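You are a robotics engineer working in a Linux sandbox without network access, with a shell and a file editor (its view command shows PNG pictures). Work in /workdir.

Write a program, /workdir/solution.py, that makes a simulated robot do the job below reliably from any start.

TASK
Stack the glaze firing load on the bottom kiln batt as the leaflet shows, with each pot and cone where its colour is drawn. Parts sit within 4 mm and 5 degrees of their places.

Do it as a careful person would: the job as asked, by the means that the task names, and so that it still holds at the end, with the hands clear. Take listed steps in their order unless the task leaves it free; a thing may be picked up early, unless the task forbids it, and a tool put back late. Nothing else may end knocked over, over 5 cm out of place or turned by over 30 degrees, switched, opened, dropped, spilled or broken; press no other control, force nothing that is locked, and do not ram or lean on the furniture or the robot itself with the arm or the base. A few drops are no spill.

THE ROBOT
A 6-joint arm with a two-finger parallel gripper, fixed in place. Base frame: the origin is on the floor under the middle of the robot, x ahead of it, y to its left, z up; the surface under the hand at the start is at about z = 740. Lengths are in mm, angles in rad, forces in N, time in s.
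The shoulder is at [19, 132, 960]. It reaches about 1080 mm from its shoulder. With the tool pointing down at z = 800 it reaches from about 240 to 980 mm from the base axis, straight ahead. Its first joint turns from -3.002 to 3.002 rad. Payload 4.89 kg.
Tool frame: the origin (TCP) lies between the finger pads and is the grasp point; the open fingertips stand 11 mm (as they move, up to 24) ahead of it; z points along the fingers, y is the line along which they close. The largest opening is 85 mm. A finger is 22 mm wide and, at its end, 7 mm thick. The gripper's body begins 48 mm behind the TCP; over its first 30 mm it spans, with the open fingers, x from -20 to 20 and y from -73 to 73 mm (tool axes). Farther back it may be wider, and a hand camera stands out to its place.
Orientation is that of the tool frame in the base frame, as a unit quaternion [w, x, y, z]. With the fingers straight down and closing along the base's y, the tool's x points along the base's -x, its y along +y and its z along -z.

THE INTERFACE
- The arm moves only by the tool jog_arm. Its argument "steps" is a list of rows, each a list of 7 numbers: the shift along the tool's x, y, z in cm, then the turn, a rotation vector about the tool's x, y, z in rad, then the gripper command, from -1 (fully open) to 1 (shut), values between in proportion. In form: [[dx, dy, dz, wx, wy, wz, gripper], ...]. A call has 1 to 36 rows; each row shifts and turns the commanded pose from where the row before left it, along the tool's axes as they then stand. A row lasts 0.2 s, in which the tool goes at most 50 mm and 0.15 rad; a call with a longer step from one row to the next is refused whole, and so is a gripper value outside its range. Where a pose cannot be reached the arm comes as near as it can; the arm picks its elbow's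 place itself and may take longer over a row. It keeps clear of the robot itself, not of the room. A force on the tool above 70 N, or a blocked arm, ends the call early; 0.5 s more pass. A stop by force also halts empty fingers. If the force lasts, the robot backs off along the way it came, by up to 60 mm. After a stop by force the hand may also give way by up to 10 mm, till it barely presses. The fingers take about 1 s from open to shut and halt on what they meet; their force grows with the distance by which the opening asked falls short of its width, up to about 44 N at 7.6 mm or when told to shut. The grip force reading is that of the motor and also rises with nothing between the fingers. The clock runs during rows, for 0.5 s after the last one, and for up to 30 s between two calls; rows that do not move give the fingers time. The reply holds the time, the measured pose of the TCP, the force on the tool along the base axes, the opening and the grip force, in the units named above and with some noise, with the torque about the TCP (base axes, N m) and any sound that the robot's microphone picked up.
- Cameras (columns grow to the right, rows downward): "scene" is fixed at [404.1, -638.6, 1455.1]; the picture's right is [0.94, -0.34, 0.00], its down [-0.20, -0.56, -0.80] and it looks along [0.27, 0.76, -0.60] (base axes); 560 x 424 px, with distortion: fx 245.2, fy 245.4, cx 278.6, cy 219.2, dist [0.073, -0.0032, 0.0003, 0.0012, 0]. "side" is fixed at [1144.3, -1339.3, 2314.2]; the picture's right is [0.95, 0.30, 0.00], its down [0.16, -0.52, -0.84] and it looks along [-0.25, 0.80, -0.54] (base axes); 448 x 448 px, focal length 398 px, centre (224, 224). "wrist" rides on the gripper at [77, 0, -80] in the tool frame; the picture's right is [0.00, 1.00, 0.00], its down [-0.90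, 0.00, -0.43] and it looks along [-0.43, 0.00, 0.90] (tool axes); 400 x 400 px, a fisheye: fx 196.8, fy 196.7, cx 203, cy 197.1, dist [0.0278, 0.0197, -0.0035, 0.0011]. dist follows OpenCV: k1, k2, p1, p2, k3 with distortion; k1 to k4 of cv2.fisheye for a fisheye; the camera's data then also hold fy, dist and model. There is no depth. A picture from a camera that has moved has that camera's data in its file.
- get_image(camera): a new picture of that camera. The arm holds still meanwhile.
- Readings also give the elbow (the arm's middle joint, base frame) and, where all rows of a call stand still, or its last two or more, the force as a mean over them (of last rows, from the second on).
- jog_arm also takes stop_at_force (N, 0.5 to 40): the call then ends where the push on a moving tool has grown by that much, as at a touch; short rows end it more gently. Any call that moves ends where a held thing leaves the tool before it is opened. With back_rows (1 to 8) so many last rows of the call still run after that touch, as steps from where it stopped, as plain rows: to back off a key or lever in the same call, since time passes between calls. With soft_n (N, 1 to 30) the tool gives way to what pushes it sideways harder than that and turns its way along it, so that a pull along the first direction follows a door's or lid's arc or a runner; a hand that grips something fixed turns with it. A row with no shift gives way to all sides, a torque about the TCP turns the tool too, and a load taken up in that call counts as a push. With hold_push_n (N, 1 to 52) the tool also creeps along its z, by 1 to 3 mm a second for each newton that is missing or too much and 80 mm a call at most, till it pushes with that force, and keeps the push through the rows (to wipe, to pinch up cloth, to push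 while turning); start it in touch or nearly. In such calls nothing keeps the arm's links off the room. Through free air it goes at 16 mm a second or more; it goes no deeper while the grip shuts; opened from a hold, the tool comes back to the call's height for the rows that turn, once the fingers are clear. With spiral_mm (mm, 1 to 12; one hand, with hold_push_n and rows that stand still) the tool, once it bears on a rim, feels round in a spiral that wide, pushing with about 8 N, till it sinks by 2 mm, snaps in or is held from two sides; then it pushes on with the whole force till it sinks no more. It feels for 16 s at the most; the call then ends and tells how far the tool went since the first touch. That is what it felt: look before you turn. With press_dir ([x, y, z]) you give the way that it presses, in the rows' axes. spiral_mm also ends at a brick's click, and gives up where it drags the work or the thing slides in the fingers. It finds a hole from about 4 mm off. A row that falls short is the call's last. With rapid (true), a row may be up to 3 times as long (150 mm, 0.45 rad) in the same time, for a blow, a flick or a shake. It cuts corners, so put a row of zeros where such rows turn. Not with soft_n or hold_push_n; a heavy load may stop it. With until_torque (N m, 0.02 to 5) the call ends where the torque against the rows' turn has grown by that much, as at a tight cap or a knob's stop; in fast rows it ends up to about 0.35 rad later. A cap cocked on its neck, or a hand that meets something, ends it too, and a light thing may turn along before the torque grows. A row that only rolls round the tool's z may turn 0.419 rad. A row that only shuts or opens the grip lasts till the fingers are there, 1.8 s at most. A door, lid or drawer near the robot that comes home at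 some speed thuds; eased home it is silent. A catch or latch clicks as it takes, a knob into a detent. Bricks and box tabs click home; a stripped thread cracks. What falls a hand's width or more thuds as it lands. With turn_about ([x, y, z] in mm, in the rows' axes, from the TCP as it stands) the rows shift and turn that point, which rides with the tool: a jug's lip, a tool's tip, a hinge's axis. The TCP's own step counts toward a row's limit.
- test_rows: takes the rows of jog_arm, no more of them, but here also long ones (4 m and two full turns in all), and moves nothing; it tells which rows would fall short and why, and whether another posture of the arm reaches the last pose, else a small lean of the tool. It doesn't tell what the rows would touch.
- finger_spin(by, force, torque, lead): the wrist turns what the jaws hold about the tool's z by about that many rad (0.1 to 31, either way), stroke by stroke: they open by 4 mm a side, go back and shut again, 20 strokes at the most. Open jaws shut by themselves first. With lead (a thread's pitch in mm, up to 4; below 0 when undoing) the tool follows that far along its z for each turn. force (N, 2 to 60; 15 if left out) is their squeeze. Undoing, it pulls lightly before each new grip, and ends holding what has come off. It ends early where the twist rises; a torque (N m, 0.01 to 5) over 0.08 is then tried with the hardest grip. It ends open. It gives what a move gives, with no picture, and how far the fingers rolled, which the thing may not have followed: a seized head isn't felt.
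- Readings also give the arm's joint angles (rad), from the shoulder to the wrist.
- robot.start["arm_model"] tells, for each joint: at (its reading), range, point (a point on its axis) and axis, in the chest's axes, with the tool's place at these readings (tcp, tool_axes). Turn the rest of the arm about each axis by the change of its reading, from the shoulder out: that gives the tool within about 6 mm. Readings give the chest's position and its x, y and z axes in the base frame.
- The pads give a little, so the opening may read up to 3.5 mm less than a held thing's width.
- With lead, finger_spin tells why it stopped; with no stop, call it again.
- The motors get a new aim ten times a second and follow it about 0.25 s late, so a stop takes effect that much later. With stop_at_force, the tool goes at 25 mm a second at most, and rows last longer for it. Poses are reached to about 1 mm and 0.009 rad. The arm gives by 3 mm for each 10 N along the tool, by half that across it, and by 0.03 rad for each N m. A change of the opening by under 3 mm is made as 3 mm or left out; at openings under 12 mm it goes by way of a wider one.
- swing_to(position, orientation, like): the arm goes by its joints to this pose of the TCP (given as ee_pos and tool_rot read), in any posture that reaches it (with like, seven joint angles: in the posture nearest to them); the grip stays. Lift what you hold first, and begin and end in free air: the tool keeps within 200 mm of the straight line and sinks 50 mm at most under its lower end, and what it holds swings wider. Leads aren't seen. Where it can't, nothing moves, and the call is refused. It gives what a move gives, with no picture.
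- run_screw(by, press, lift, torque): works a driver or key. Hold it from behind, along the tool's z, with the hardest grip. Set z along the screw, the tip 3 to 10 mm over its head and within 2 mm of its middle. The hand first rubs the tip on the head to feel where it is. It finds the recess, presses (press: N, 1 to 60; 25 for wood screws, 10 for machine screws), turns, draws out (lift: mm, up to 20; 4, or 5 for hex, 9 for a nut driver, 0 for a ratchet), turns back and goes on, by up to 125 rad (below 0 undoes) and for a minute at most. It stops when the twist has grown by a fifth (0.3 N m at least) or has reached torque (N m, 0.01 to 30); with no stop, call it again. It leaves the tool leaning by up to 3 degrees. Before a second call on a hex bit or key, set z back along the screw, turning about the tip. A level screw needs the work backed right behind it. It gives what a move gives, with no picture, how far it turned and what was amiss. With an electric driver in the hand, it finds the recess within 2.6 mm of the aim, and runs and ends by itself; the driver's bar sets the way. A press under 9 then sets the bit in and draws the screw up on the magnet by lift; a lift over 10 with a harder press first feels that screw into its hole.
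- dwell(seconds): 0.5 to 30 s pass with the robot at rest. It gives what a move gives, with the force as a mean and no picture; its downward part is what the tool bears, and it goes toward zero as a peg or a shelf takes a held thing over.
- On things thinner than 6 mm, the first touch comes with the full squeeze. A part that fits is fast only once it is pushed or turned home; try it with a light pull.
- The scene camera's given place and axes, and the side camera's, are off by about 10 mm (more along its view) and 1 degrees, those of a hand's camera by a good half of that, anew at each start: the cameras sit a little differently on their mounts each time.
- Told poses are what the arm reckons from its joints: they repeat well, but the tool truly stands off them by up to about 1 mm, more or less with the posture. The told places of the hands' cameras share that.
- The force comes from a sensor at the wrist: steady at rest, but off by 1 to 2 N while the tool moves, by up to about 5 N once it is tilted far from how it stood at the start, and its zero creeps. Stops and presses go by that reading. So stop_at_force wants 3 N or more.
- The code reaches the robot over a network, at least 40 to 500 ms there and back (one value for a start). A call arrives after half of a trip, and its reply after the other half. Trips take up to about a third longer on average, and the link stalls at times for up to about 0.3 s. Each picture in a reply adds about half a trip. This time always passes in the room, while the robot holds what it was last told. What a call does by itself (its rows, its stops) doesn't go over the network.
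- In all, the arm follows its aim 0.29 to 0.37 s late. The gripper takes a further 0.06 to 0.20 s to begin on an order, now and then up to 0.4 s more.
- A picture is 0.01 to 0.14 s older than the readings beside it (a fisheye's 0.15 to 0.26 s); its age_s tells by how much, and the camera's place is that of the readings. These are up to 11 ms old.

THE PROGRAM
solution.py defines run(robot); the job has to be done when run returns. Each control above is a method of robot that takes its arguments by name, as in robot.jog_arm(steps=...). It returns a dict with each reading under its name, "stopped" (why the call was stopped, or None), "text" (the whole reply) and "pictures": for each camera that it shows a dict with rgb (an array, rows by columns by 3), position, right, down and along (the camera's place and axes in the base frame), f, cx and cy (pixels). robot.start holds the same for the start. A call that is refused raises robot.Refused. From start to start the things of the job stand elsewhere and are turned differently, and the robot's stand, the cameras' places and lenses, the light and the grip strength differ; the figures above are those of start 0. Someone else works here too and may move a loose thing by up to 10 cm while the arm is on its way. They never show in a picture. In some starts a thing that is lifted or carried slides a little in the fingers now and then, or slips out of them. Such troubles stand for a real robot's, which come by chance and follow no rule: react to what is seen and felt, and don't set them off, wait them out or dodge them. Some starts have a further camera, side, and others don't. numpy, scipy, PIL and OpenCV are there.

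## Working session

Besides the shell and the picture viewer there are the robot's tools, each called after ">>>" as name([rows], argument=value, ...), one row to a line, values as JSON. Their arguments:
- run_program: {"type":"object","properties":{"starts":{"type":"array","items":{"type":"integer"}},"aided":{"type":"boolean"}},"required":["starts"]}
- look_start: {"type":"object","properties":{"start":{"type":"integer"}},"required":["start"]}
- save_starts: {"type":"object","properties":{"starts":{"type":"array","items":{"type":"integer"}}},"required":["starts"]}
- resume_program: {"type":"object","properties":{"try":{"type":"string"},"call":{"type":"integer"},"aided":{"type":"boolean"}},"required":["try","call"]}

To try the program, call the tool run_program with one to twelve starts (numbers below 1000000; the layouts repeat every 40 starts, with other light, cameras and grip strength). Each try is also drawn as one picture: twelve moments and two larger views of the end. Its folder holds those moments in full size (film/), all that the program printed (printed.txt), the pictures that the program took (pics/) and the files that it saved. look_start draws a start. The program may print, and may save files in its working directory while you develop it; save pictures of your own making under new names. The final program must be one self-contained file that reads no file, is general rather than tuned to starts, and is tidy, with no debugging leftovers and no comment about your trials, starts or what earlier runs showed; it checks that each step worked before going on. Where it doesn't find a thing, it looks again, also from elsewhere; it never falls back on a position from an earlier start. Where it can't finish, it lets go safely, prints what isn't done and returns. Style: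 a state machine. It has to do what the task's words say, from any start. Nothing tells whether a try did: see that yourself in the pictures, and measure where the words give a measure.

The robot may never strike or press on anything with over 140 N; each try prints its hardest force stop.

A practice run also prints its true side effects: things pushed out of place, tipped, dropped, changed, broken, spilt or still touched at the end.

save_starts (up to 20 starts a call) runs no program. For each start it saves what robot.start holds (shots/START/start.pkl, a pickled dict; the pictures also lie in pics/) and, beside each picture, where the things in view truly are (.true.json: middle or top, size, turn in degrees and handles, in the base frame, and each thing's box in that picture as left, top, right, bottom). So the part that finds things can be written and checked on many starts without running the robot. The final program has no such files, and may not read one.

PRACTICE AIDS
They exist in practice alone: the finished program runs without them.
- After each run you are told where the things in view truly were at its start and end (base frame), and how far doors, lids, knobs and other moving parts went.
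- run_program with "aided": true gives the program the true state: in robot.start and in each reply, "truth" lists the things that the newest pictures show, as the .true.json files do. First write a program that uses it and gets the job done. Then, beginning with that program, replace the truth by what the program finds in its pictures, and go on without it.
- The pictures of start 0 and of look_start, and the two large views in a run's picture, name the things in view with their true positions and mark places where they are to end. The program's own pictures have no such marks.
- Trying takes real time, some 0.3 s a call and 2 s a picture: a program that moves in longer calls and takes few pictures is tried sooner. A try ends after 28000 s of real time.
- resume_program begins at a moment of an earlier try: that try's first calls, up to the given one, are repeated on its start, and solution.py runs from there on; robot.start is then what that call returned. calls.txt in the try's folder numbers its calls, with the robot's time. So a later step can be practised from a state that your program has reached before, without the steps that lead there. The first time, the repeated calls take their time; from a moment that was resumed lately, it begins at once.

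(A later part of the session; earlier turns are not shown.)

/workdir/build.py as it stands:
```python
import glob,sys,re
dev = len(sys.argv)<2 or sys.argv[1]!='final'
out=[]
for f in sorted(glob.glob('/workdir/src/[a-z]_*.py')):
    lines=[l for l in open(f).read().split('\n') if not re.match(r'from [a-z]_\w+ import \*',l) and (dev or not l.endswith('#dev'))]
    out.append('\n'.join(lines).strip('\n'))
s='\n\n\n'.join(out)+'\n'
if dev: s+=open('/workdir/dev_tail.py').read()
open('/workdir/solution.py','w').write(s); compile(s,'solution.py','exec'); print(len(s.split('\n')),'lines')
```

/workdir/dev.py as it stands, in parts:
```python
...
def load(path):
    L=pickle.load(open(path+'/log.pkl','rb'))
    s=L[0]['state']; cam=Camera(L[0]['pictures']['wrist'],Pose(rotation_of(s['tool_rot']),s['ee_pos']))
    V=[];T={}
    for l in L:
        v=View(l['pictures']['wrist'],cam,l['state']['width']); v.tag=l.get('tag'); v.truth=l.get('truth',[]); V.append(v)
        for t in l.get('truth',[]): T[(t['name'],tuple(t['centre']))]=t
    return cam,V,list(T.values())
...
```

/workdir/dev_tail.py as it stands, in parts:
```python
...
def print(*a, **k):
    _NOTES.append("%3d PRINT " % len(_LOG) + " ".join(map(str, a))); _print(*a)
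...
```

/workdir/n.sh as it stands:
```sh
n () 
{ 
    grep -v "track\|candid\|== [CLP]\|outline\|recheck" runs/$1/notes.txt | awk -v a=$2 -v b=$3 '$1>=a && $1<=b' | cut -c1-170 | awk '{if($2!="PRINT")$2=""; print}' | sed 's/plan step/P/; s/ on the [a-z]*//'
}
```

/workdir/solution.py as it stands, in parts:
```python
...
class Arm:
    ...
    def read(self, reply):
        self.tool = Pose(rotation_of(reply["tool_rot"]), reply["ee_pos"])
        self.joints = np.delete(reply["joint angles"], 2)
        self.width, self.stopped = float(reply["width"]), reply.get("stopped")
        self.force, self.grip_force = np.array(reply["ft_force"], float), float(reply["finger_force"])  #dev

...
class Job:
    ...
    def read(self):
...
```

```bash
cd /workdir && cat src/d_view.py src/f_fit.py
```

```text
from c_parts import *
# ---------------------------------------------------------------- colours
# log(red / green), log(blue / green), their spread along and across the hue, log brightness, its spread

COLOURS = {
    "white": (0.02, -0.08, 0.060, 0.025, -0.10, 0.25),
    "clay": (0.11, -0.15, 0.045, 0.025, 0.03, 0.16),
    "grey": (0.03, -0.05, 0.070, 0.035, -1.00, 0.25),
    "terracotta": (0.45, -0.26, 0.080, 0.050, -0.32, 0.28),
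    "red": (0.65, -0.16, 0.090, 0.055, -0.50, 0.28),
    "blue": (-0.26, 0.39, 0.090, 0.035, -0.75, 0.30),
    "yellow": (0.18, -0.88, 0.200, 0.070, -0.38, 0.30),
    "teal": (-0.65, -0.05, 0.170, 0.070, -0.80, 0.35),
    "pink": (0.45, 0.10, 0.100, 0.060, -0.43, 0.33),
    "green": (-0.32, -0.58, 0.130, 0.080, -0.85, 0.40),
    "board": (0.145, -0.26, 0.040, 0.028, -0.05, 0.16),
    "dark wood": (0.24, -0.28, 0.100, 0.035, -0.80, 0.35),
    "table": (-0.16, 0.15, 0.060, 0.030, -0.15, 0.25),
}
NEUTRAL, PLATE_TINT = np.array([-0.03, 0.0]), np.array([0.02, -0.095])


def tints(rgb):
    logs = np.log(rgb + 6.0)
    return logs[..., 0] - logs[..., 1], logs[..., 2] - logs[..., 1]


def classify(rgb, exposure, cast):
    """For each colour, how likely it is (0 to 255) that each pixel shows it."""
    red, blue = tints(rgb)
    brightness = np.log((rgb.max(-1) + 1) / exposure)
    clipped = (rgb[..., 0] > 250) & (rgb[..., 1] < 250)
    odds = {}
    for name, (mean_red, mean_blue, lengthwise, crosswise, level, spread) in COLOURS.items():
        cos, sin = unit(np.array([mean_red, mean_blue]) - NEUTRAL).tolist()
        a, b = red - float(mean_red + cast[0]), blue - float(mean_blue + cast[1])
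        a = np.where(clipped & (a < 0), 0.3 * a, a)
        miss = (((a * cos + b * sin) / lengthwise) ** 2 + ((b * cos - a * sin) / crosswise) ** 2
                + ((brightness - level) / spread) ** 2)
        odds[name] = (1 + miss / 6) ** -4.5 / (lengthwise * crosswise * spread)
    total = sum(odds.values()) + 1.0
    odds["white"] += odds.pop("clay")
    return {name: (255 * value / total + 0.5).astype(np.uint8) for name, value in odds.items()}


# ---------------------------------------------------------------- the hand and its camera


def fingertip(opening):
    """How far the fingertips stand ahead of the TCP."""
    return -33.0 + np.sqrt(57.5 ** 2 - (opening / 2 - 5.7) ** 2)


def hand_pieces(opening):
    """The gripper as convex pieces in the tool frame."""
    tip, face = fingertip(opening), opening / 2
    right = [box(-11, 11, face, face + 8, tip - 38, tip),
             np.vstack([box(-11, 11, face + 2, face + 8, tip - 57, tip - 16),
                        box(-14, 14, face + 8, face + 31, tip - 57, tip - 44)]),
             np.vstack([box(-20, 20, face + 1, face + 14, tip - 51, tip - 38), box(-20, 20, 6, 20, -84, -70)]),
             np.vstack([box(-14, 14, face + 18, face + 31, tip - 57, tip - 45),
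                        box(-14, 14, 30, 50 + 0.22 * opening, -95, -66)])]
    palm = np.vstack([box(-20, 20, -22, 22, -52, -50), turned((40, -68), (42, -95), count=12)])
    return right + [piece * [1, -1, 1] for piece in right] + [palm]


def rotation_of(quaternion):
    w, x, y, z = quaternion
    return Rotation.from_quat([x, y, z, w]).as_matrix()


def told_place(picture):
    axes = np.column_stack([picture["right"], picture["down"], picture["along"]])
    u, _, vt = np.linalg.svd(axes)
    return Pose(u @ vt, picture["position"])


class Camera:
    """The wrist camera: its fisheye lens, its told mount and how far that is off."""

    def __init__(self, picture, tool):
        self.focal = np.array([picture["f"], picture["fy"]], float)
        self.centre = np.array([picture["cx"], picture["cy"]], float)
        self.lens = np.array([*picture["dist"][::-1], 1.0])
        self.told_mount, self.readings = tool.inv() @ told_place(picture), 0
        self.calibrated, self.cast = False, np.zeros(2)
        self.correct(np.zeros(6))

    def correct(self, error):
        self.error, self.correction = error, Pose().nudged(error)
        self.mount = self.told_mount @ self.correction

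    def note(self, picture, tool):
        """Average the told mount over the pictures, against the noise of the readings."""
        self.readings += 1
        self.told_mount = between(self.told_mount, tool.inv() @ told_place(picture), 1 / self.readings)
        self.correct(self.error)

    def project(self, points):
        r = np.hypot(points[..., 0], points[..., 1]) + 1e-9
        theta = np.minimum(np.arctan2(r, points[..., 2]), 1.6)
        return points[..., :2] * (theta * np.polyval(self.lens, theta * theta) / r)[..., None] * self.focal + self.centre


def sample(image, pixels, method=cv2.INTER_LINEAR):
    """The image's values at pixel positions given as a 2-D array of (column, row)."""
    if pixels.dtype == np.int16:
        return cv2.remap(image, pixels, None, cv2.INTER_NEAREST, borderMode=cv2.BORDER_CONSTANT)
    return cv2.remap(image, pixels.astype(np.float32), None, method, borderMode=cv2.BORDER_CONSTANT)


class View:
    """One wrist picture, with the place it was taken from."""

    def __init__(self, picture, camera, opening):
        self.camera, self.opening = camera, opening
        self.told = told_place(picture)
        self.rgb = np.ascontiguousarray(picture["rgb"], np.uint8)
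        self.smooth = cv2.GaussianBlur(self.rgb.astype(np.float32), (0, 0), 0.6)
        self.forget()

    def forget(self):
        """Drop what was worked out under an earlier calibration."""
        self.maps = {}

    @property
    def place(self):
        return self.told @ self.camera.correction

    @property
    def tool(self):
        return self.told @ self.camera.told_mount.inv()

    def pixels(self, points):
        return self.camera.project(self.place.to_local(points))

    @property
    def clear(self):
        """1 where the picture shows the room, 0 on the hand and outside the lens's circle."""
        if "clear" not in self.maps:
            blind = np.zeros(self.rgb.shape[:2], np.uint8)
            for piece in hand_pieces(self.opening):
                outline = self.camera.project(self.camera.mount.to_local(piece))
                cv2.fillConvexPoly(blind, cv2.convexHull(outline.round().astype(np.int32)), 1)
            margin = 5 if self.camera.calibrated else 25
            blind = cv2.dilate(blind, np.ones((margin, margin), np.uint8))
            rows, columns = np.indices(blind.shape)
            radius = np.hypot(columns - self.camera.centre[0], rows - self.camera.centre[1])
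            blind[(radius > 0.5 * blind.shape[0]) & (self.smooth.max(2) < 12)] = 1
            blind[[0, -1], :] = blind[:, [0, -1]] = 1
            self.maps["clear"] = 1 - cv2.dilate(blind, np.ones((3, 3), np.uint8))
        return self.maps["clear"]

    def shows(self, pixels):
        return sample(self.clear, np.atleast_2d(pixels)[None])[0] > 0

    def likeness(self, colour, pixels):
        """From 0 to 1, how much the picture looks like the colour at the pixels."""
        if "colours" not in self.maps:
            exposure = float(np.percentile(self.smooth.max(2)[self.clear > 0], 80))
            self.maps["colours"] = classify(self.smooth, max(exposure, 120.0), self.camera.cast)
        return sample(self.maps["colours"][colour], pixels) / np.float32(255)

    @property
    def grain(self):
        """For each pixel, the cosine and sine of twice the edge's direction, scaled by how clear the edge is."""
        if "grain" not in self.maps:
            x, y = (cv2.Sobel(self.smooth, cv2.CV_32F, *order, scale=1 / 8) for order in ((1, 0), (0, 1)))
            xx, xy, yy = (x * x).sum(2), (x * y).sum(2), (y * y).sum(2)
            self.maps["grain"] = cv2.GaussianBlur(np.dstack([xx - yy, 2 * xy]) / (xx + yy + 36)[..., None], (0, 0), 0.7)
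        return self.maps["grain"]

    def covered(self, bodies, margin=5):
        """1 on and near the bodies' images."""
        mask = np.zeros(self.rgb.shape[:2], np.uint8)
        for body in bodies:
            outline = self.pixels(body.pose.to_world(np.vstack([body.shape.corners, body.shape.points])))
            cv2.fillConvexPoly(mask, cv2.convexHull(outline.round().astype(np.int32)), 1)
        return cv2.dilate(mask, np.ones((margin, margin), np.uint8))
from d_view import *
# ---------------------------------------------------------------- fitting shapes to pictures

FREE = np.array([30, 30, 30, 0.5, 0.5, 0.5])
LEVEL = np.array([30, 30, 0.02, 1e-4, 1e-4, 0.5])
MOUNT_GIVE = np.array([8, 8, 8, 0.02, 0.02, 0.02])
STEP = 0.5


def visible_contour(body, view, others=()):
    """The body's edge points in a view: local points, pixels, outward normals and kinds."""
    eye = view.place.p
    points, tangents, outward, kinds = body.shape.contour(body.pose.to_local(eye))
    if not len(points):
        return points, np.zeros((0, 2)), np.zeros((0, 2)), kinds
    world = body.pose.to_world(np.stack([points, points + 0.1 * tangents, points + 0.1 * outward]))
    pixels, ahead, outside = view.pixels(world)
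    normals = unit(ahead - pixels)[:, ::-1] * [1, -1]
    normals *= np.where(((outside - pixels) * normals).sum(1) < 0, -1, 1)[:, None]
    end_on = np.abs((unit(eye - world[0]) * (tangents @ body.pose.R.T)).sum(1)) > 0.97
    keep = view.shows(pixels) & ~end_on & (points[:, 2] > body.sunk)
    for other in others:
        if keep.any():
            keep[keep] = ~other.hides(world[0][keep], eye)
    return points[keep], pixels[keep], normals[keep], kinds[keep]


def in_the_way(others, body, eye):
    """Those of the other bodies that might hide some of this one."""
    line = np.linspace(body.centre, eye, 16)
    return [other for other in others if other is not body and other.gap(line).min() < body.shape.radius + 10
            and other.top > body.bottom + 1]


def search_lines(pixels, normals, reach):
    offsets = np.arange(-reach, reach + STEP / 2, STEP)
    return offsets, pixels[:, None] + offsets[:, None] * normals[:, None]


def strongest(response, offsets, reach):
    """For each line of responses, the offset and height of its best peak; near peaks are preferred."""
    left, here, right = response[:, :-2], response[:, 1:-1], response[:, 2:]
    offsets = offsets[1:-1]
    peaks = here * ((here >= left) & (here > right)) * np.exp(-(offsets / reach) ** 2) * (np.abs(offsets) <= reach)
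    rows, best = np.arange(len(here)), peaks.argmax(1)
    a, b, c = left[rows, best], here[rows, best], right[rows, best]
    shift = np.clip(0.5 * (a - c) / np.minimum(a - 2 * b + c, -1e-6), -1, 1)
    return offsets[best] + STEP * shift, np.where(peaks[rows, best] > 0, b, 0)


def edge_offsets(view, pixels, normals, kinds, reach):
    """How far along its normal each edge truly lies, and how clear it is (0 to 1)."""
    offsets, lines = search_lines(pixels, normals, reach + 2.0)
    colours = sample(view.smooth, lines, cv2.INTER_CUBIC)
    grey = colours.mean(2)
    step = np.linalg.norm(colours[:, 5:-1] - colours[:, 1:-5], axis=2)
    valley = np.maximum(np.minimum(grey[:, 6:], grey[:, :-6]) - grey[:, 3:-3], 0)
    valley = np.where(valley > 0, (grey[:, 6:] + grey[:, :-6]) / 2 - grey[:, 3:-3], 0)
    response = np.where((kinds == PRINT)[:, None], 5 * valley, step) * sample(view.clear, lines)[:, 3:-3]
    found, height = strongest(response, offsets[3:-3], reach)
    return found, height ** 2 / (height ** 2 + 22.0 ** 2)


def region_offsets(view, colour, pixels, normals, reach):
    """The same for the border of a patch of the given colour."""
    offsets, lines = search_lines(pixels, normals, reach + 3.5)
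    total = np.cumsum(view.likeness(colour, lines), axis=1)
    response = (2 * total[:, 6:-6] - total[:, :-12] - total[:, 12:]) / 6
    response *= sample(view.clear, lines)[:, 12:]
    found, height = strongest(np.maximum(response, 0), offsets[6:-6] + STEP / 2, reach)
    return found, np.clip(1.5 * height, 0, 1) ** 2


def fit(bodies, views, reaches=(3, 2, 1.5, 1.5), by_colour=False, others=(), camera=None, axes=np.eye(3)):
    """Move the bodies (and the camera's mount, if given) till their edges meet those in the views.

    Each body's give says how far it may shift along and turn about the axes.
    """
    starts = [(body.centre, body.pose.R) for body in bodies]
    blockers = [[in_the_way([*bodies, *others], body, view.place.p) for view in views] for body in bodies]
    size = 6 * len(bodies) + 6
    for reach in reaches:
        blocks = []
        for index, body in enumerate(bodies):
            for view, hiding in zip(views, blockers[index]):
                points, pixels, normals, kinds = visible_contour(body, view, hiding)
                if by_colour:
                    points, pixels, normals = (a[kinds == OUTLINE] for a in (points, pixels, normals))
                if len(points) < 5:
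                    continue
                if by_colour:
                    found, clarity = region_offsets(view, body.colour, pixels, normals, reach)
                else:
                    found, clarity = edge_offsets(view, pixels, normals, kinds, reach)
                place, world = view.place, body.pose.to_world(points)
                seen = place.to_local(world)
                moved = view.camera.project(seen + 0.01 * np.eye(3)[:, None])
                slope = ((moved - pixels) * normals).sum(2).T / 0.01
                own = slope @ place.R.T @ axes
                jacobian = np.zeros((len(points), size))
                jacobian[:, 6 * index:6 * index + 6] = np.hstack([own, np.cross((world - body.centre) @ axes, own)])
                jacobian[:, -6:] = -np.hstack([slope, np.cross(seen, slope)])
                blocks.append((jacobian, found, clarity, np.full(len(points), index)))
        if not blocks:
            for body in bodies:
                body.support, body.seen = 0.0, 0
            return
        jacobian, found, clarity, owner = (np.concatenate(column) for column in zip(*blocks))
        give = np.concatenate([body.give for body in bodies] + [MOUNT_GIVE if camera else np.full(6, 1e-7)])
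        drift = [np.concatenate([(body.centre - centre) @ axes, rotvec(body.pose.R @ R.T) @ axes])
                 for body, (centre, R) in zip(bodies, starts)]
        drift = np.concatenate(drift + [camera.error if camera else np.zeros(6)])
        scaled, change = jacobian * give, np.zeros(size)
        for width in (reach, reach / 2, reach / 4, reach / 4):
            weight = clarity / (1 + ((found - scaled @ change) / width) ** 2) / (0.3 + reach / 4) ** 2
            change = np.linalg.solve((scaled.T * weight) @ scaled + np.eye(size),
                                     (scaled.T * weight) @ found - drift / give)
        agree = clarity * np.exp(-((found - scaled @ change) / 0.8) ** 2)
        change *= give
        for index, body in enumerate(bodies):
            pivot = Pose(axes, body.centre)
            body.pose = pivot.nudged(change[6 * index:6 * index + 6]) @ pivot.inv() @ body.pose
            body.seen = int((owner == index).sum())
            body.support = float(agree[owner == index].sum() / max(body.seen, 1))
        if camera:
            camera.correct(camera.error + change[-6:])
```

```bash
cd /workdir && grep -n "track holder\|probe\|==\|in hand" runs/012_start3/notes.txt | tail -150 | head -120
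```

```text
189:179 1079 == RELEASE
190:181 1086 == CHECK
193:182 1088 == CHOOSE
194:182 1088 == INSPECT
205:188 1117 == CHOOSE
207:188 1117 == LOCATE
209:190 1131 == PICK
211:195 1155 == CARRY
212:196 1164 == PLACE
213:197 1167 in hand True [-0.85 0.32 -0.39] 0.05 0.73 312 29.60
215:199 1180 in hand True [0.00 0.05 -0.11] -0.04 0.71 306 29.60
217:200 1197 probe 0 True [-0.23 0.10 1.10] [-0.10 -0.50 -1.00]
218:200 1197 == RELEASE
219:202 1205 == CHECK
222:203 1207 == CHOOSE
224:203 1214 == LOCATE
226:205 1224 == PICK
228:210 1242 == CARRY
229:211 1248 == PLACE
230:212 1251 in hand True [0.23 0.24 -0.03] 0.19 0.67 85 45.20
233:213 1262 == RELEASE
234:215 1270 == CHECK
237:216 1271 == CHOOSE
239:216 1275 == LOCATE
241:218 1285 == PICK
243:223 1308 == CARRY
244:224 1318 == PLACE
245:225 1321 in hand True [-0.50 0.25 0.02] -0.22 0.66 86 45.20
248:226 1335 == RELEASE
249:228 1344 == CHECK
252:229 1346 == CHOOSE
255:229 1371 == LOCATE
257:231 1412 == PICK
259:236 1438 == CARRY
260:237 1458 == PLACE
262:238 1470 == RELEASE
263:240 1477 == CHECK
265:241 1478 == CHOOSE
267:241 1479 == LOCATE
269:243 1485 == PICK
271:248 1509 == CARRY
272:249 1523 == PLACE
273:250 1527 in hand True [-1.10 0.30 0.01] -0.90 0.71 144 27.90
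276:251 1544 == RELEASE
277:253 1554 == CHECK
280:254 1555 == CHOOSE
282:254 1559 == LOCATE
284:256 1571 == PICK
286:261 1594 == CARRY
287:262 1602 == PLACE
288:263 1604 in hand True [0.12 0.31 0.01] -0.09 0.55 25 13.70
289:263 1604 track holder <-0.0 -0.1 0.0 y0.0 t0.0> 0.84 181
290:265 1614 in hand True [0.03 -0.01 0.00] -0.09 0.72 25 13.70
291:265 1614 track holder <0.3 -0.2 0.0 y0.0 t0.0> 0.79 154
292:267 1634 probe 0 True [-0.24 0.15 0.81] [0.30 -0.10 1.00]
293:267 1634 == RELEASE
294:269 1643 == CHECK
295:270 1645 track holder <0.1 0.7 0.0 y0.0 t0.0> 0.84 190
297:270 1645 == CHOOSE
299:270 1648 == LOCATE
301:272 1663 == PICK
303:277 1685 == CARRY
304:279 1708 == PLACE
305:280 1710 in hand True [-0.18 0.40 -0.01] 0.20 0.68 28 13.70
306:280 1710 track holder <-0.4 -0.2 -0.0 y0.2 t0.0> 0.74 73
307:282 1721 in hand True [0.34 0.00 -0.01] 0.10 0.54 29 13.70
308:282 1721 track holder <0.3 0.3 -0.0 y-0.6 t0.0> 0.71 57
309:286 1750 probe 0 True [0.05 0.04 0.75] [0.20 0.00 0.80]
310:286 1750 == RELEASE
311:288 1758 == CHECK
312:289 1760 track holder <0.5 -0.1 0.0 y0.5 t0.0> 0.70 155
314:289 1760 == CHOOSE
316:289 1762 == LOCATE
318:291 1774 == PICK
320:296 1794 == CARRY
321:297 1807 == PLACE
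322:298 1811 in hand True [0.06 0.38 -0.00] -0.01 0.74 34 13.70
323:298 1811 track holder <0.4 -0.3 0.0 y-0.0 t0.0> 0.69 154
324:300 1819 in hand False [-6.12 0.36 2.94] 1.80 0.78 33 13.70
325:300 1819 track holder <0.3 0.0 -0.0 y0.1 t0.0> 0.59 127
326:302 1833 probe 0 True [0.35 0.05 10.70] [0.00 -0.20 1.10]
327:305 1844 in hand True [-0.02 0.13 0.00] -0.01 0.67 32 13.70
328:305 1844 track holder <-0.7 0.1 -0.0 y0.0 t0.0> 0.58 118
329:307 1857 probe 1 True [0.04 0.42 10.61] [-0.30 -0.40 1.20]
330:310 1867 in hand True [-0.13 0.28 0.00] -0.03 0.66 35 13.70
331:310 1867 track holder <0.1 -0.0 -0.0 y-0.0 t0.0> 0.60 121
332:313 1882 probe 2 True [1.47 -0.15 10.93] [-0.60 0.10 0.80]
333:318 1901 probe 3 True [0.24 0.79 10.64] [-0.20 -0.10 0.50]
334:323 1921 probe 4 True [-0.90 0.85 10.72] [-0.30 0.70 0.90]
335:328 1943 probe 5 True [-0.73 0.05 10.63] [-0.20 -0.10 1.20]
336:331 1955 probe 6 True [-1.17 -1.19 10.51] [-0.50 -0.10 1.00]
337:336 1972 probe 7 True [0.33 -0.88 10.56] [-0.70 0.20 0.90]
338:339 1980 in hand True [-0.25 0.31 0.01] -0.07 0.60 43 13.70
339:339 1980 track holder <0.4 -0.1 -0.0 y0.2 t0.0> 0.63 121
340:342 1996 probe 8 True [2.44 -0.01 10.79] [-0.60 -0.30 0.30]
341:347 2013 probe 9 True [1.04 1.49 10.79] [-0.30 0.30 0.20]
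342:352 2031 probe 10 True [0.54 1.19 10.59] [-0.30 0.60 0.40]
343:355 2046 probe 11 True [-0.86 1.79 10.69] [-0.30 -0.30 1.00]
344:358 2062 probe 12 True [-1.66 1.39 10.79] [-0.20 0.20 1.10]
345:361 2078 probe 13 True [-2.16 0.19 10.79] [-0.90 0.60 0.70]
346:364 2090 in hand True [-0.01 0.11 0.01] -0.06 0.58 45 13.70
347:364 2090 track holder <0.0 0.2 -0.0 y-0.2 t0.0> 0.61 118
348:369 2115 probe 14 True [-1.30 -1.47 10.71] [-0.30 0.50 1.00]
349:374 2139 probe 15 True [-0.60 -2.37 10.61] [0.00 0.00 0.90]
350:377 2154 probe 16 True [1.20 -1.97 10.61] [-1.30 0.00 1.00]
351:382 2177 probe 17 True [1.60 -1.17 10.81] [-0.60 0.20 0.90]
353:383 2182 == RECOVER
354:384 2185 == CARRY
355:385 2194 == PLACE
356:386 2196 in hand True [0.23 -0.01 0.01] -0.00 0.57 46 13.70
358:387 2207 == RELEASE
359:389 2214 == CHECK
361:390 2216 == CHOOSE
363:390 2219 == LOCATE
365:392 2232 == PICK
367:397 2251 == CARRY
368:398 2264 == PLACE
369:399 2266 in hand True [0.55 0.61 -0.02] 0.46 0.67 32 13.70
370:399 2266 track holder <-0.4 -0.2 -0.0 y0.1 t0.0> 0.70 149
371:401 2276 in hand True [-0.31 0.02 -0.03] 0.40 0.66 32 13.70
```

```bash
cd /workdir && sed -n 371,420p runs/012_start3/notes.txt; python - <<'EOF'
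import pickle,numpy as np
st,L,*_=pickle.load(open('runs/012_start3/log.pkl','rb'))
for i,(n,k,o) in enumerate(L):
    if 296<=i<=402 and n=='get_image':
        for t in o.get('truth',[]):
            if 'cone' in t['name'] and 'grey' in t['name'] or 'holder' in t['name'] or 'cone' in t['name']:
                print(i,t['name'],t['centre'],t['yaw'],t['tilt'])
        print('   tool',o['ee_pos'],o['tool_rot'])
EOF
```

```text
401 2276 in hand True [-0.31 0.02 -0.03] 0.40 0.66 32 13.70
401 2276 track holder <0.3 0.1 -0.0 y-0.0 t0.0> 0.62 116
402 2289 probe 0 True [-0.31 -0.45 10.14] [0.30 0.10 1.00]
405 2299 in hand True [0.07 -0.07 -0.02] 0.45 0.69 32 13.70
405 2299 track holder <1.5 0.5 0.0 y-0.4 t0.0> 0.61 113
407 2315 probe 1 True [-0.20 -0.25 9.93] [-0.60 0.10 0.10]
410 2326 in hand True [-0.19 0.04 -0.02] 0.41 0.73 33 13.70
410 2326 track holder <1.7 0.4 0.0 y-0.5 t0.0> 0.52 114
412 2336 probe 2 True [1.01 0.26 12.73] [-0.30 0.00 0.10]
415 2349 probe 3 True [0.97 0.91 12.63] [-0.10 0.80 0.00]
420 2368 probe 4 True [-0.93 1.41 12.73] [-0.50 -0.20 0.80]
425 2392 probe 5 True [-1.09 -0.64 9.93] [0.60 0.00 -0.70]
427 2411 probe 6 True [-1.19 -0.44 0.43] [-0.10 -0.20 0.70]
427 2411 == RELEASE
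429 2420 == CHECK
430 2421 track holder <0.7 1.1 0.0 y-0.9 t0.0> 0.71 140
430 2421 check <-0.9 -0.3 0.0 y123.7 t0.0> 0.80 79
430 2421 == CHOOSE
430 2421 == INSPECT
436 2442 track batt <-0.2 -0.0 -0.0 y-0.1 t0.0> 0.87 170
436 2443 review step 5: white shelf at [0.0, 0.0] on the batt <0.7 -0.1 0.0 y-0.0 t0.0> 0.71 1167
436 2443 review step 6: pink pot at [-66.0, 36.0] on the shelf <0.3 -0.6 0.0 y-1.7 t0.0> 0.69 328
436 2443 review step 6: green pot at [66.0, 36.0] on the shelf <0.7 0.3 0.0 y4.5 t0.0> 0.68 324
436 2443 review step 7: terracotta holder at [0.0, -48.0] on the shelf <4.8 1.5 0.0 y-1.9 t0.0> 0.64 533
436 2443 == CHOOSE
436 2444 plan step 7: terracotta holder at [0.0, -48.0] on the shelf <812.3 118.1 825.5 y91.3 t0.0> 0.88 (2.00 None 0.00 7.00 0.00 3.14 [-0.02 0.77 1.25 2.02 1.57 1.53])
436 2444 == LOCATE
438 2460 locate [-0.13 0.06 0.00] 0.68 0.77 140 (0.77 0.89 0.87 0.89)
438 2460 track shelf <-0.1 -0.1 0.0 y0.0 t0.0> 0.77 363
438 2460 == PICK
441 2472 gripped <0.3 -0.0 0.3 y0.3 t0.3> [-0.50 1.10 -0.30] 27.90 23.40
441 2472 == NUDGE
444 2489 nudged [-0.32 0.48 0.10]
444 2489 == RELEASE
446 2497 == CHECK
447 2498 track shelf <-0.1 0.2 0.0 y0.0 t0.0> 0.79 355
447 2498 check <0.2 -0.3 -0.0 y0.3 t0.0> 0.68 141
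447 2498 == CHOOSE
447 2498 == CHOOSE
447 2498 == CHOOSE
447 2498 == CHOOSE
447 2498 == INSPECT
453 2521 track batt <0.1 0.1 -0.0 y-0.1 t0.0> 0.87 170
453 2521 review step 5: white shelf at [0.0, 0.0] on the batt <0.6 -0.2 0.1 y0.0 t0.0> 0.73 1159
453 2521 review step 6: pink pot at [-66.0, 36.0] on the shelf <0.3 -0.6 0.0 y-0.6 t0.0> 0.69 328
453 2522 review step 6: green pot at [66.0, 36.0] on the shelf <0.6 0.3 0.0 y4.0 t0.0> 0.68 323
453 2522 review step 7: terracotta holder at [0.0, -48.0] on the shelf <0.2 -0.4 0.0 y0.4 t0.0> 0.72 549
453 2522 review step 8: red cone at [-36.0, 0.0] on the holder <1.4 -0.2 -0.2 y0.2 t0.3> 0.62 174
453 2522 review step 8: white cone at [0.0, 0.0] on the holder <0.6 0.1 -0.0 y0.1 t0.3> 0.62 212
453 2522 review step 8: grey cone at [36.0, 0.0] on the holder <1.1 -0.2 0.1 y-0.2 t0.3> 0.60 211
297 cone holder [814.0, 114.0, 834.0] -87.0 0
297 red firing cone [814.0, 78.0, 903.0] -28.0 0
297 white firing cone [816.0, 115.0, 860.0] 93.0 0Traceback (most recent call last):
  File "<stdin>", line 8, in <module>
KeyError: 'ee_pos'
```

```bash
cd /workdir && export OMP_NUM_THREADS=1 OPENBLAS_NUM_THREADS=1 && python build.py && python -c "import ast;ast.parse(open('solution.py').read())" && wc -l solution.py && cat rp.py | head -40; df -h . | tail -1; free -m
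```

```text
2379 lines
2378 solution.py
"""Replay a recorded try with the solution.py that made it (or the current one), stopping at a call."""
import sys,pickle,glob,os,types,importlib.util
os.environ['LOUD']=os.environ.get('LOUD','')
import numpy as np,cv2
np.set_printoptions(suppress=True,linewidth=200)
class Stop(Exception): pass
class Fake:
    class Refused(Exception): pass
    def __init__(s,start,log,upto): s.start,s.log,s.i,s.upto=start,log,0,upto
    def __getattr__(s,n):
        def f(**k):
            if s.i>=min(s.upto,len(s.log)): raise Stop
            m,kk,o=s.log[s.i]; s.i+=1
            if m!=n: print('diverged at',s.i); raise Stop
            return o
        return f
def module(path):
    spec=importlib.util.spec_from_file_location('sol',path); m=importlib.util.module_from_spec(spec); spec.loader.exec_module(m); return m
def replay(name,upto=10**9,own=True):
    r=glob.glob('/workdir/runs/'+name)[0]; st,L,_=pickle.load(open(r+'/log.pkl','rb'))
    m=module(r+'/solution.py' if own else '/workdir/solution.py')
    job=m.JOB=m.Job(m._Rec(Fake(st,L,upto)))
    try: job.run()
    except Stop: pass
    return m,job,L
/dev/vda        252G  5.4G   76G   7% /
               total        used        free      shared  buff/cache   available
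Mem:            3984         365        3411          13         442        3619
Swap:              0           0           0
```

>>> run_program(starts=[152,37,7,10,12,14,16,17], aided=true)

```text
start 152: the program ran to its end; ended at 745 s after 303 calls; force stops 0; side effects: none; picture: runs/015_start152/film.png
truly, at the start (base frame, mm): bottom kiln batt middle [783.0, 159.0, 750.0], turned 158.0 degrees; kiln prop middle [511.0, -236.0, 776.0], turned 69.0 degrees; round setter middle [905.0, -218.0, 754.0], turned 90.0 degrees; kiln prop middle [636.0, -157.0, 785.0], turned -57.0 degrees; round setter middle [821.0, -14.0, 754.0], turned 15.0 degrees; kiln prop middle [648.0, 8.0, 776.0], turned -95.0 degrees; round setter middle [928.0, -133.0, 754.0], turned 128.0 degrees; blue thumb pot middle [755.0, -118.0, 771.0], turned 60.0 degrees; yellow thumb pot middle [728.0, -248.0, 771.0], turned -56.0 degrees; teal thumb pot middle [833.0, -234.0, 771.0], turned 18.0 degrees; pink thumb pot middle [897.0, -44.0, 771.0], turned 59.0 degrees; green thumb pot middle [743.0, -42.0, 771.0], turned 90.0 degrees; perforated shelf middle [715.0, 435.0, 773.0], turned 90.0 degrees; cone holder middle [927.0, 302.0, 754.0], turned 180.0 degrees; red firing cone middle [832.0, 494.0, 779.0], turned 90.0 degrees; white firing cone middle [832.0, 374.0, 779.0], turned 90.0 degrees
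truly, at the end (base frame, mm): bottom kiln batt middle [783.0, 159.0, 750.0], turned 158.0 degrees; round setter middle [717.0, 150.0, 757.0], turned 115.0 degrees; kiln prop middle [723.0, 245.0, 788.0], turned -16.0 degrees; kiln prop middle [762.0, 105.0, 788.0], turned -94.0 degrees; yellow thumb pot middle [797.0, 192.0, 779.0], turned -17.0 degrees; teal thumb pot middle [716.0, 150.0, 779.0], turned 41.0 degrees; pink thumb pot middle [832.0, 101.0, 848.0], turned 73.0 degrees; green thumb pot middle [709.0, 148.0, 848.0], turned 104.0 degrees; perforated shelf middle [784.0, 158.0, 822.0], turned 159.0 degrees; cone holder middle [800.0, 202.0, 834.0], turned 159.0 degrees; red firing cone middle [835.0, 187.0, 860.0], turned 39.0 degrees; white firing cone middle [802.0, 200.0, 860.0], turned 38.0 degrees; grey firing cone middle [765.0, 214.0, 860.0], turned -83.0 degrees; leaflet middle [488.0, 75.0, 873.0], turned 89.0 degrees; ware board middle [790.0, -130.0, 744.0], turned 90.0 degrees; ware board middle [790.0, 435.0, 754.0], turned 90.0 degrees
The load is stacked.
calls 303 real 1184 cpu 135

start 37: the program ran to its end; ended at 738 s after 313 calls; force stops 0; side effects: none; picture: runs/015_start37/film.png
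truly, at the start (base frame, mm): bottom kiln batt middle [901.0, 101.0, 750.0], turned -1.0 degrees; kiln prop middle [723.0, -289.0, 785.0], turned 93.0 degrees; round setter middle [992.0, -289.0, 754.0], turned -73.0 degrees; kiln prop middle [539.0, -162.0, 776.0], turned -134.0 degrees; round setter middle [978.0, -149.0, 754.0], turned -17.0 degrees; kiln prop middle [692.0, -40.0, 776.0], turned 10.0 degrees; round setter middle [984.0, -63.0, 754.0], turned 10.0 degrees; blue thumb pot middle [870.0, -131.0, 771.0], turned -169.0 degrees; yellow thumb pot middle [800.0, -172.0, 771.0], turned -78.0 degrees; teal thumb pot middle [853.0, -283.0, 771.0], turned 84.0 degrees; pink thumb pot middle [880.0, -192.0, 771.0], turned 93.0 degrees; green thumb pot middle [789.0, -83.0, 771.0], turned -130.0 degrees; perforated shelf middle [756.0, 341.0, 773.0], turned 87.0 degrees; cone holder middle [980.0, 332.0, 757.0], turned 8.0 degrees; red firing cone middle [876.0, 395.0, 779.0], turned 87.0 degrees; white firing cone middle [871.0, 276.0, 779.0], turned 87.0 degrees
truly, at the end (base frame, mm): bottom kiln batt middle [901.0, 102.0, 750.0], turned -1.0 degrees; kiln prop middle [987.0, 42.0, 788.0], turned 128.0 degrees; round setter middle [841.0, 134.0, 757.0], turned -18.0 degrees; kiln prop middle [901.0, 160.0, 788.0], turned 136.0 degrees; round setter middle [960.0, 134.0, 757.0], turned -5.0 degrees; kiln prop middle [811.0, 45.0, 788.0], turned 19.0 degrees; round setter middle [900.0, 66.0, 757.0], turned 18.0 degrees; blue thumb pot middle [841.0, 135.0, 779.0], turned -150.0 degrees; yellow thumb pot middle [900.0, 66.0, 779.0], turned -62.0 degrees; teal thumb pot middle [961.0, 133.0, 779.0], turned 113.0 degrees; pink thumb pot middle [835.0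, 141.0, 848.0], turned 120.0 degrees; green thumb pot middle [966.0, 136.0, 848.0], turned -109.0 degrees; perforated shelf middle [900.0, 102.0, 822.0], turned -1.0 degrees; cone holder middle [900.0, 55.0, 834.0], turned -1.0 degrees; red firing cone middle [865.0, 57.0, 860.0], turned 119.0 degrees; white firing cone middle [902.0, 57.0, 860.0], turned 120.0 degrees
The load is stacked.
calls 313 real 1185 cpu 120

start 7: the program ran to its end; ended at 940 s after 332 calls; force stops 0; side effects: none; picture: runs/015_start7/film.png
truly, at the start (base frame, mm): bottom kiln batt middle [837.0, -2.0, 750.0], turned -6.0 degrees; kiln prop middle [512.0, -383.0, 776.0], turned -66.0 degrees; round setter middle [947.0, -368.0, 754.0], turned -123.0 degrees; kiln prop middle [515.0, -322.0, 776.0], turned -64.0 degrees; round setter middle [906.0, -280.0, 754.0], turned 90.0 degrees; kiln prop middle [631.0, -81.0, 776.0], turned 23.0 degrees; round setter middle [913.0, -173.0, 754.0], turned 20.0 degrees; blue thumb pot middle [825.0, -192.0, 771.0], turned 90.0 degrees; yellow thumb pot middle [738.0, -397.0, 771.0], turned -88.0 degrees; teal thumb pot middle [825.0, -368.0, 771.0], turned 90.0 degrees; pink thumb pot middle [759.0, -199.0, 771.0], turned -24.0 degrees; green thumb pot middle [724.0, -322.0, 771.0], turned 143.0 degrees; perforated shelf middle [704.0, 274.0, 773.0], turned 92.0 degrees; cone holder middle [932.0, 190.0, 757.0], turned 55.0 degrees; red firing cone middle [819.0, 338.0, 779.0], turned 92.0 degrees; white firing cone middle [823.0, 218.0, 779.0], turned 92.0 degrees
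truly, at the end (base frame, mm): bottom kiln batt middle [837.0, -2.0, 750.0], turned -6.0 degrees; kiln prop middle [920.0, -68.0, 788.0], turned -31.0 degrees; round setter middle [781.0, 36.0, 757.0], turned -78.0 degrees; kiln prop middle [745.0, -51.0, 788.0], turned -32.0 degrees; round setter middle [901.0, 24.0, 757.0], turned 99.0 degrees; kiln prop middle [844.0, 56.0, 788.0], turned -104.0 degrees; round setter middle [835.0, -38.0, 757.0], turned 27.0 degrees; blue thumb pot middle [782.0, 35.0, 779.0], turned 101.0 degrees; yellow thumb pot middle [835.0, -38.0, 779.0], turned -60.0 degrees; teal thumb pot middle [901.0, 24.0, 779.0], turned 123.0 degrees; pink thumb pot middle [777.0, 41.0, 848.0], turned 3.0 degrees; green thumb pot middle [909.0, 27.0, 848.0], turned 169.0 degrees; perforated shelf middle [839.0, -1.0, 822.0], turned -6.0 degrees; cone holder middle [835.0, -48.0, 834.0], turned 174.0 degrees; red firing cone middle [802.0, -44.0, 860.0], turned 114.0 degrees; white firing cone middle [837.0, -47.0, 860.0], turned 114.0 degrees
pick: stopped in row 4: the held thing left the tool; the commanded pose is now the measured one
pick: the fingers shut to 39 mm on the pot
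The load is stacked.
calls 332 real 1481 cpu 137

start 10: the program ran to its end; ended at 782 s after 312 calls; force stops 0; side effects: none; picture: runs/015_start10/film.png
truly, at the start (base frame, mm): bottom kiln batt middle [815.0, 173.0, 750.0], turned 126.0 degrees; kiln prop middle [663.0, -218.0, 785.0], turned 89.0 degrees; round setter middle [889.0, -252.0, 754.0], turned -173.0 degrees; kiln prop middle [557.0, -102.0, 776.0], turned 21.0 degrees; round setter middle [908.0, -136.0, 754.0], turned 89.0 degrees; kiln prop middle [625.0, 144.0, 776.0], turned 79.0 degrees; round setter middle [870.0, -38.0, 754.0], turned 107.0 degrees; blue thumb pot middle [724.0, -251.0, 771.0], turned 81.0 degrees; yellow thumb pot middle [732.0, -163.0, 771.0], turned -147.0 degrees; teal thumb pot middle [825.0, -222.0, 771.0], turned 89.0 degrees; pink thumb pot middle [827.0, -134.0, 771.0], turned 89.0 degrees; green thumb pot middle [745.0, -91.0, 771.0], turned 179.0 degrees; perforated shelf middle [727.0, 478.0, 773.0], turned 87.0 degrees; cone holder middle [934.0, 418.0, 757.0], turned -102.0 degrees; red firing cone middle [847.0, 531.0, 779.0], turned 87.0 degrees; white firing cone middle [841.0, 412.0, 779.0], turned 87.0 degrees
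truly, at the end (base frame, mm): bottom kiln batt middle [816.0, 173.0, 750.0], turned 126.0 degrees; kiln prop middle [812.0, 278.0, 788.0], turned 128.0 degrees; round setter middle [755.0, 203.0, 757.0], turned -149.0 degrees; kiln prop middle [913.0, 135.0, 788.0], turned 8.0 degrees; round setter middle [844.0, 193.0, 757.0], turned 117.0 degrees; kiln prop middle [768.0, 139.0, 788.0], turned 70.0 degrees; round setter middle [825.0, 106.0, 757.0], turned 110.0 degrees; blue thumb pot middle [824.0, 106.0, 779.0], turned 104.0 degrees; yellow thumb pot middle [845.0, 193.0, 779.0], turned -125.0 degrees; teal thumb pot middle [754.0, 203.0, 779.0], turned 118.0 degrees; pink thumb pot middle [824.0, 99.0, 848.0], turned 101.0 degrees; green thumb pot middle [748.0, 206.0, 848.0], turned -154.0 degrees; perforated shelf middle [815.0, 173.0, 822.0], turned 126.0 degrees; cone holder middle [853.0, 201.0, 834.0], turned 125.0 degrees; red firing cone middle [873.0, 170.0, 860.0], turned 5.0 degrees; white firing cone middle [855.0, 202.0, 860.0], turned 124.0 degrees
The load is stacked.
calls 312 real 1266 cpu 141

start 12: the program ran to its end; ended at 803 s after 307 calls; force stops 0; side effects: none; picture: runs/015_start12/film.png
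truly, at the start (base frame, mm): bottom kiln batt middle [819.0, 115.0, 750.0], turned 148.0 degrees; kiln prop middle [551.0, -266.0, 776.0], turned 100.0 degrees; round setter middle [870.0, -269.0, 754.0], turned 21.0 degrees; kiln prop middle [599.0, -154.0, 776.0], turned 90.0 degrees; round setter middle [931.0, -170.0, 754.0], turned -177.0 degrees; kiln prop middle [631.0, 76.0, 776.0], turned -6.0 degrees; round setter middle [938.0, -65.0, 754.0], turned 123.0 degrees; blue thumb pot middle [824.0, -92.0, 771.0], turned 90.0 degrees; yellow thumb pot middle [745.0, -204.0, 771.0], turned 107.0 degrees; teal thumb pot middle [726.0, -288.0, 771.0], turned -26.0 degrees; pink thumb pot middle [837.0, -156.0, 771.0], turned -90.0 degrees; green thumb pot middle [743.0, -92.0, 771.0], turned 90.0 degrees; perforated shelf middle [717.0, 399.0, 773.0], turned 90.0 degrees; cone holder middle [947.0, 351.0, 757.0], turned 72.0 degrees; red firing cone middle [834.0, 459.0, 779.0], turned 90.0 degrees; white firing cone middle [834.0, 339.0, 779.0], turned 90.0 degrees
truly, at the end (base frame, mm): bottom kiln batt middle [819.0, 115.0, 750.0], turned 148.0 degrees; kiln prop middle [924.0, 118.0, 788.0], turned 138.0 degrees; round setter middle [751.0, 120.0, 757.0], turned 47.0 degrees; kiln prop middle [775.0, 210.0, 788.0], turned 120.0 degrees; round setter middle [838.0, 145.0, 757.0], turned -152.0 degrees; kiln prop middle [789.0, 65.0, 788.0], turned 0.0 degrees; round setter middle [853.0, 56.0, 757.0], turned 130.0 degrees; blue thumb pot middle [854.0, 55.0, 779.0], turned 108.0 degrees; yellow thumb pot middle [839.0, 145.0, 779.0], turned 141.0 degrees; teal thumb pot middle [752.0, 119.0, 779.0], turned 13.0 degrees; pink thumb pot middle [857.0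, 49.0, 848.0], turned -73.0 degrees; green thumb pot middle [746.0, 119.0, 848.0], turned 109.0 degrees; perforated shelf middle [819.0, 114.0, 822.0], turned 148.0 degrees; cone holder middle [845.0, 155.0, 834.0], turned -32.0 degrees; red firing cone middle [877.0, 135.0, 860.0], turned 30.0 degrees; white firing cone middle [847.0, 153.0, 860.0], turned 29.0 degrees
The load is stacked.
calls 307 real 1251 cpu 119

start 14: the program ran to its end; ended at 791 s after 301 calls; force stops 0; side effects: none; picture: runs/015_start14/film.png
truly, at the start (base frame, mm): bottom kiln batt middle [734.0, 61.0, 750.0], turned 75.0 degrees; kiln prop middle [606.0, -341.0, 776.0], turned 151.0 degrees; round setter middle [897.0, -296.0, 754.0], turned 174.0 degrees; kiln prop middle [572.0, -179.0, 776.0], turned -54.0 degrees; round setter middle [906.0, -230.0, 754.0], turned 90.0 degrees; kiln prop middle [657.0, -113.0, 785.0], turned -109.0 degrees; round setter middle [933.0, -133.0, 754.0], turned -155.0 degrees; blue thumb pot middle [823.0, -154.0, 771.0], turned 162.0 degrees; yellow thumb pot middle [744.0, -318.0, 771.0], turned 90.0 degrees; teal thumb pot middle [825.0, -318.0, 771.0], turned 90.0 degrees; pink thumb pot middle [825.0, -230.0, 771.0], turned 90.0 degrees; green thumb pot middle [728.0, -223.0, 771.0], turned 135.0 degrees; perforated shelf middle [720.0, 340.0, 773.0], turned 92.0 degrees; cone holder middle [945.0, 328.0, 757.0], turned -11.0 degrees; red firing cone middle [835.0, 404.0, 779.0], turned 92.0 degrees; white firing cone middle [839.0, 284.0, 779.0], turned 92.0 degrees
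truly, at the end (base frame, mm): bottom kiln batt middle [734.0, 61.0, 750.0], turned 75.0 degrees; kiln prop middle [813.0, 131.0, 788.0], turned -170.0 degrees; round setter middle [719.0, 128.0, 757.0], turned -154.0 degrees; kiln prop middle [678.0, 77.0, 788.0], turned -23.0 degrees; round setter middle [687.0, 12.0, 757.0], turned 104.0 degrees; kiln prop middle [766.0, -39.0, 788.0], turned -95.0 degrees; round setter middle [768.0, 52.0, 757.0], turned -140.0 degrees; blue thumb pot middle [688.0, 13.0, 779.0], turned 174.0 degrees; yellow thumb pot middle [769.0, 53.0, 779.0], turned 113.0 degrees; teal thumb pot middle [719.0, 128.0, 779.0], turned 119.0 degrees; pink thumb pot middle [681.0, 9.0, 848.0], turned 111.0 degrees; green thumb pot middle [717.0, 136.0, 848.0], turned 170.0 degrees; perforated shelf middle [733.0, 62.0, 822.0], turned 75.0 degrees; cone holder middle [779.0, 49.0, 834.0], turned -105.0 degrees; red firing cone middle [769.0, 17.0, 860.0], turned -165.0 degrees; white firing cone middle [781.0, 49.0, 860.0], turned 75.0 degrees
The load is stacked.
calls 301 real 1259 cpu 119

start 16: the program ran to its end; ended at 767 s after 323 calls; force stops 0; side effects: none; picture: runs/015_start16/film.png
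truly, at the start (base frame, mm): bottom kiln batt middle [842.0, 52.0, 750.0], turned -97.0 degrees; kiln prop middle [494.0, -351.0, 776.0], turned 96.0 degrees; round setter middle [915.0, -337.0, 754.0], turned 157.0 degrees; kiln prop middle [667.0, -186.0, 785.0], turned 173.0 degrees; round setter middle [920.0, -225.0, 754.0], turned -145.0 degrees; kiln prop middle [648.0, -74.0, 776.0], turned 18.0 degrees; round setter middle [905.0, -142.0, 754.0], turned 90.0 degrees; blue thumb pot middle [824.0, -142.0, 771.0], turned 90.0 degrees; yellow thumb pot middle [743.0, -318.0, 771.0], turned 90.0 degrees; teal thumb pot middle [838.0, -286.0, 771.0], turned 85.0 degrees; pink thumb pot middle [774.0, -214.0, 771.0], turned -120.0 degrees; green thumb pot middle [743.0, -142.0, 771.0], turned 90.0 degrees; perforated shelf middle [707.0, 359.0, 773.0], turned 86.0 degrees; cone holder middle [922.0, 436.0, 757.0], turned 21.0 degrees; red firing cone middle [828.0, 410.0, 779.0], turned 86.0 degrees; white firing cone middle [820.0, 291.0, 779.0], turned 86.0 degrees
truly, at the end (base frame, mm): bottom kiln batt middle [842.0, 52.0, 750.0], turned -97.0 degrees; kiln prop middle [795.0, 146.0, 788.0], turned 149.0 degrees; kiln prop middle [900.0, 45.0, 788.0], turned -143.0 degrees; round setter middle [806.0, 57.0, 757.0], turned -123.0 degrees; kiln prop middle [774.0, -28.0, 788.0], turned 26.0 degrees; round setter middle [866.0, -11.0, 757.0], turned 91.0 degrees; blue thumb pot middle [881.0, 107.0, 779.0], turned 113.0 degrees; teal thumb pot middle [867.0, -11.0, 779.0], turned 101.0 degrees; pink thumb pot middle [886.0, 113.0, 848.0], turned -90.0 degrees; green thumb pot middle [869.0, -18.0, 848.0], turned 105.0 degrees; perforated shelf middle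 [842.0, 52.0, 822.0], turned -97.0 degrees; cone holder middle [795.0, 57.0, 834.0], turned 83.0 degrees; red firing cone middle [800.0, 91.0, 860.0], turned 22.0 degrees; white firing cone middle [796.0, 56.0, 860.0], turned 21.0 degrees; grey firing cone middle [792.0, 20.0, 860.0], turned 23.0 degrees; ware board middle [790.0, -230.0, 744.0], turned 90.0 degrees
pick: the fingers shut to 44 mm on the setter
The load is stacked.
calls 323 real 1220 cpu 128

start 17: the program ran to its end; ended at 763 s after 333 calls; force stops 0; side effects: none; picture: runs/015_start17/film.png
truly, at the start (base frame, mm): bottom kiln batt middle [768.0, 143.0, 750.0], turned -118.0 degrees; kiln prop middle [496.0, -245.0, 776.0], turned 134.0 degrees; round setter middle [906.0, -218.0, 754.0], turned 90.0 degrees; kiln prop middle [715.0, -157.0, 785.0], turned 66.0 degrees; round setter middle [906.0, -130.0, 754.0], turned 90.0 degrees; kiln prop middle [663.0, -42.0, 785.0], turned 90.0 degrees; round setter middle [906.0, -42.0, 754.0], turned 90.0 degrees; blue thumb pot middle [825.0, -42.0, 771.0], turned 90.0 degrees; yellow thumb pot middle [744.0, -218.0, 771.0], turned 90.0 degrees; teal thumb pot middle [830.0, -196.0, 771.0], turned 7.0 degrees; pink thumb pot middle [825.0, -130.0, 771.0], turned 90.0 degrees; green thumb pot middle [754.0, -61.0, 771.0], turned -101.0 degrees; perforated shelf middle [739.0, 431.0, 773.0], turned 87.0 degrees; cone holder middle [942.0, 369.0, 757.0], turned 29.0 degrees; red firing cone middle [860.0, 485.0, 779.0], turned 87.0 degrees; white firing cone middle [853.0, 365.0, 779.0], turned 87.0 degrees
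truly, at the end (base frame, mm): bottom kiln batt middle [768.0, 143.0, 750.0], turned -118.0 degrees; kiln prop middle [758.0, 248.0, 788.0], turned -178.0 degrees; round setter middle [736.0, 159.0, 757.0], turned 119.0 degrees; kiln prop middle [819.0, 115.0, 788.0], turned 103.0 degrees; round setter middle [824.0, 180.0, 757.0], turned 117.0 degrees; kiln prop middle [675.0, 92.0, 788.0], turned 102.0 degrees; round setter middle [768.0, 75.0, 757.0], turned 91.0 degrees; blue thumb pot middle [825.0, 180.0, 779.0], turned 103.0 degrees; yellow thumb pot middle [736.0, 160.0, 779.0], turned 116.0 degrees; teal thumb pot middle [768.0, 74.0, 779.0], turned 24.0 degrees; pink thumb pot middle [830.0, 183.0, 848.0], turned 116.0 degrees; green thumb pot middle [768.0, 67.0, 848.0], turned -92.0 degrees; perforated shelf middle [767.0, 142.0, 822.0], turned -118.0 degrees; cone holder middle [725.0, 164.0, 834.0], turned 62.0 degrees; red firing cone middle [744.0, 197.0, 860.0], turned 122.0 degrees; white firing cone middle [727.0, 165.0, 860.0], turned 120.0 degrees
The load is stacked.
calls 333 real 1276 cpu 120
```

```bash
cd /workdir && python t_end.py runs/015_* && source n.sh && grep -c . runs/015_*/notes.txt && grep -h "review step 7\|== NUDGE" runs/015_*/notes.txt
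```

```text
runs/015_start10 15 worst (3.2, 'red') dz 0 turn (2, 'white') tilt 0
runs/015_start12 15 worst (2.1, 'green') dz 0 turn (2, 'red') tilt 0
runs/015_start14 15 worst (2.7, 'pink') dz 0 turn (0, 'yellow') tilt 0
runs/015_start152 15 worst (2.4, 'setter') dz 0 turn (1, 'shelf') tilt 0
runs/015_start16 15 worst (1.3, 'setter') dz 0 turn (2, 'white') tilt 0
runs/015_start17 15 worst (1.8, 'white') dz 0 turn (2, 'white') tilt 0
runs/015_start37 15 worst (2.0, 'pink') dz 0 turn (1, 'white') tilt 0
runs/015_start7 15 worst (3.9, 'red') dz 0 turn (0, 'yellow') tilt 0
runs/015_start10/notes.txt:347
runs/015_start12/notes.txt:328
runs/015_start14/notes.txt:335
runs/015_start152/notes.txt:331
runs/015_start16/notes.txt:365
runs/015_start17/notes.txt:356
runs/015_start37/notes.txt:337
runs/015_start7/notes.txt:354
 85  411 == NUDGE
311 1261 review step 7: terracotta holder at [0.0, -48.0] on the shelf <0.8 1.2 0.0 y-0.6 t0.0> 0.64 505
 89  411 == NUDGE
306 1247 review step 7: terracotta holder at [0.0, -48.0] on the shelf <-1.0 -0.8 0.0 y0.1 t0.0> 0.70 530
239 1022 == NUDGE
300 1254 review step 7: terracotta holder at [0.0, -48.0] on the shelf <0.2 0.7 0.0 y0.2 t0.0> 0.69 546
243  969 == NUDGE
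302 1179 review step 7: terracotta holder at [0.0, -48.0] on the shelf <0.5 1.2 0.0 y0.0 t0.0> 0.58 535
305 1155 review step 7: terracotta holder at [0.0, -48.0] on the shelf <-0.1 -1.4 0.0 y2.6 t0.0> 0.66 507
310 1178 == NUDGE
322 1214 review step 7: terracotta holder at [0.0, -48.0] on the shelf <0.4 0.5 0.0 y0.4 t0.0> 0.66 513
317 1200 review step 7: terracotta holder at [0.0, -48.0] on the shelf <5.5 -3.8 0.0 y-0.9 t0.0> 0.67 529
322 1226 == NUDGE
332 1271 review step 7: terracotta holder at [0.0, -48.0] on the shelf <0.6 -0.1 0.0 y0.3 t0.0> 0.74 553
295 1131 review step 7: terracotta holder at [0.0, -48.0] on the shelf <-1.7 1.2 0.0 y0.5 t0.0> 0.66 512
300 1146 == NUDGE
312 1179 review step 7: terracotta holder at [0.0, -48.0] on the shelf <0.8 0.9 -0.0 y0.1 t0.0> 0.71 517
331 1478 review step 7: terracotta holder at [0.0, -48.0] on the shelf <1.0 0.9 0.0 y0.1 t0.0> 0.64 533
```

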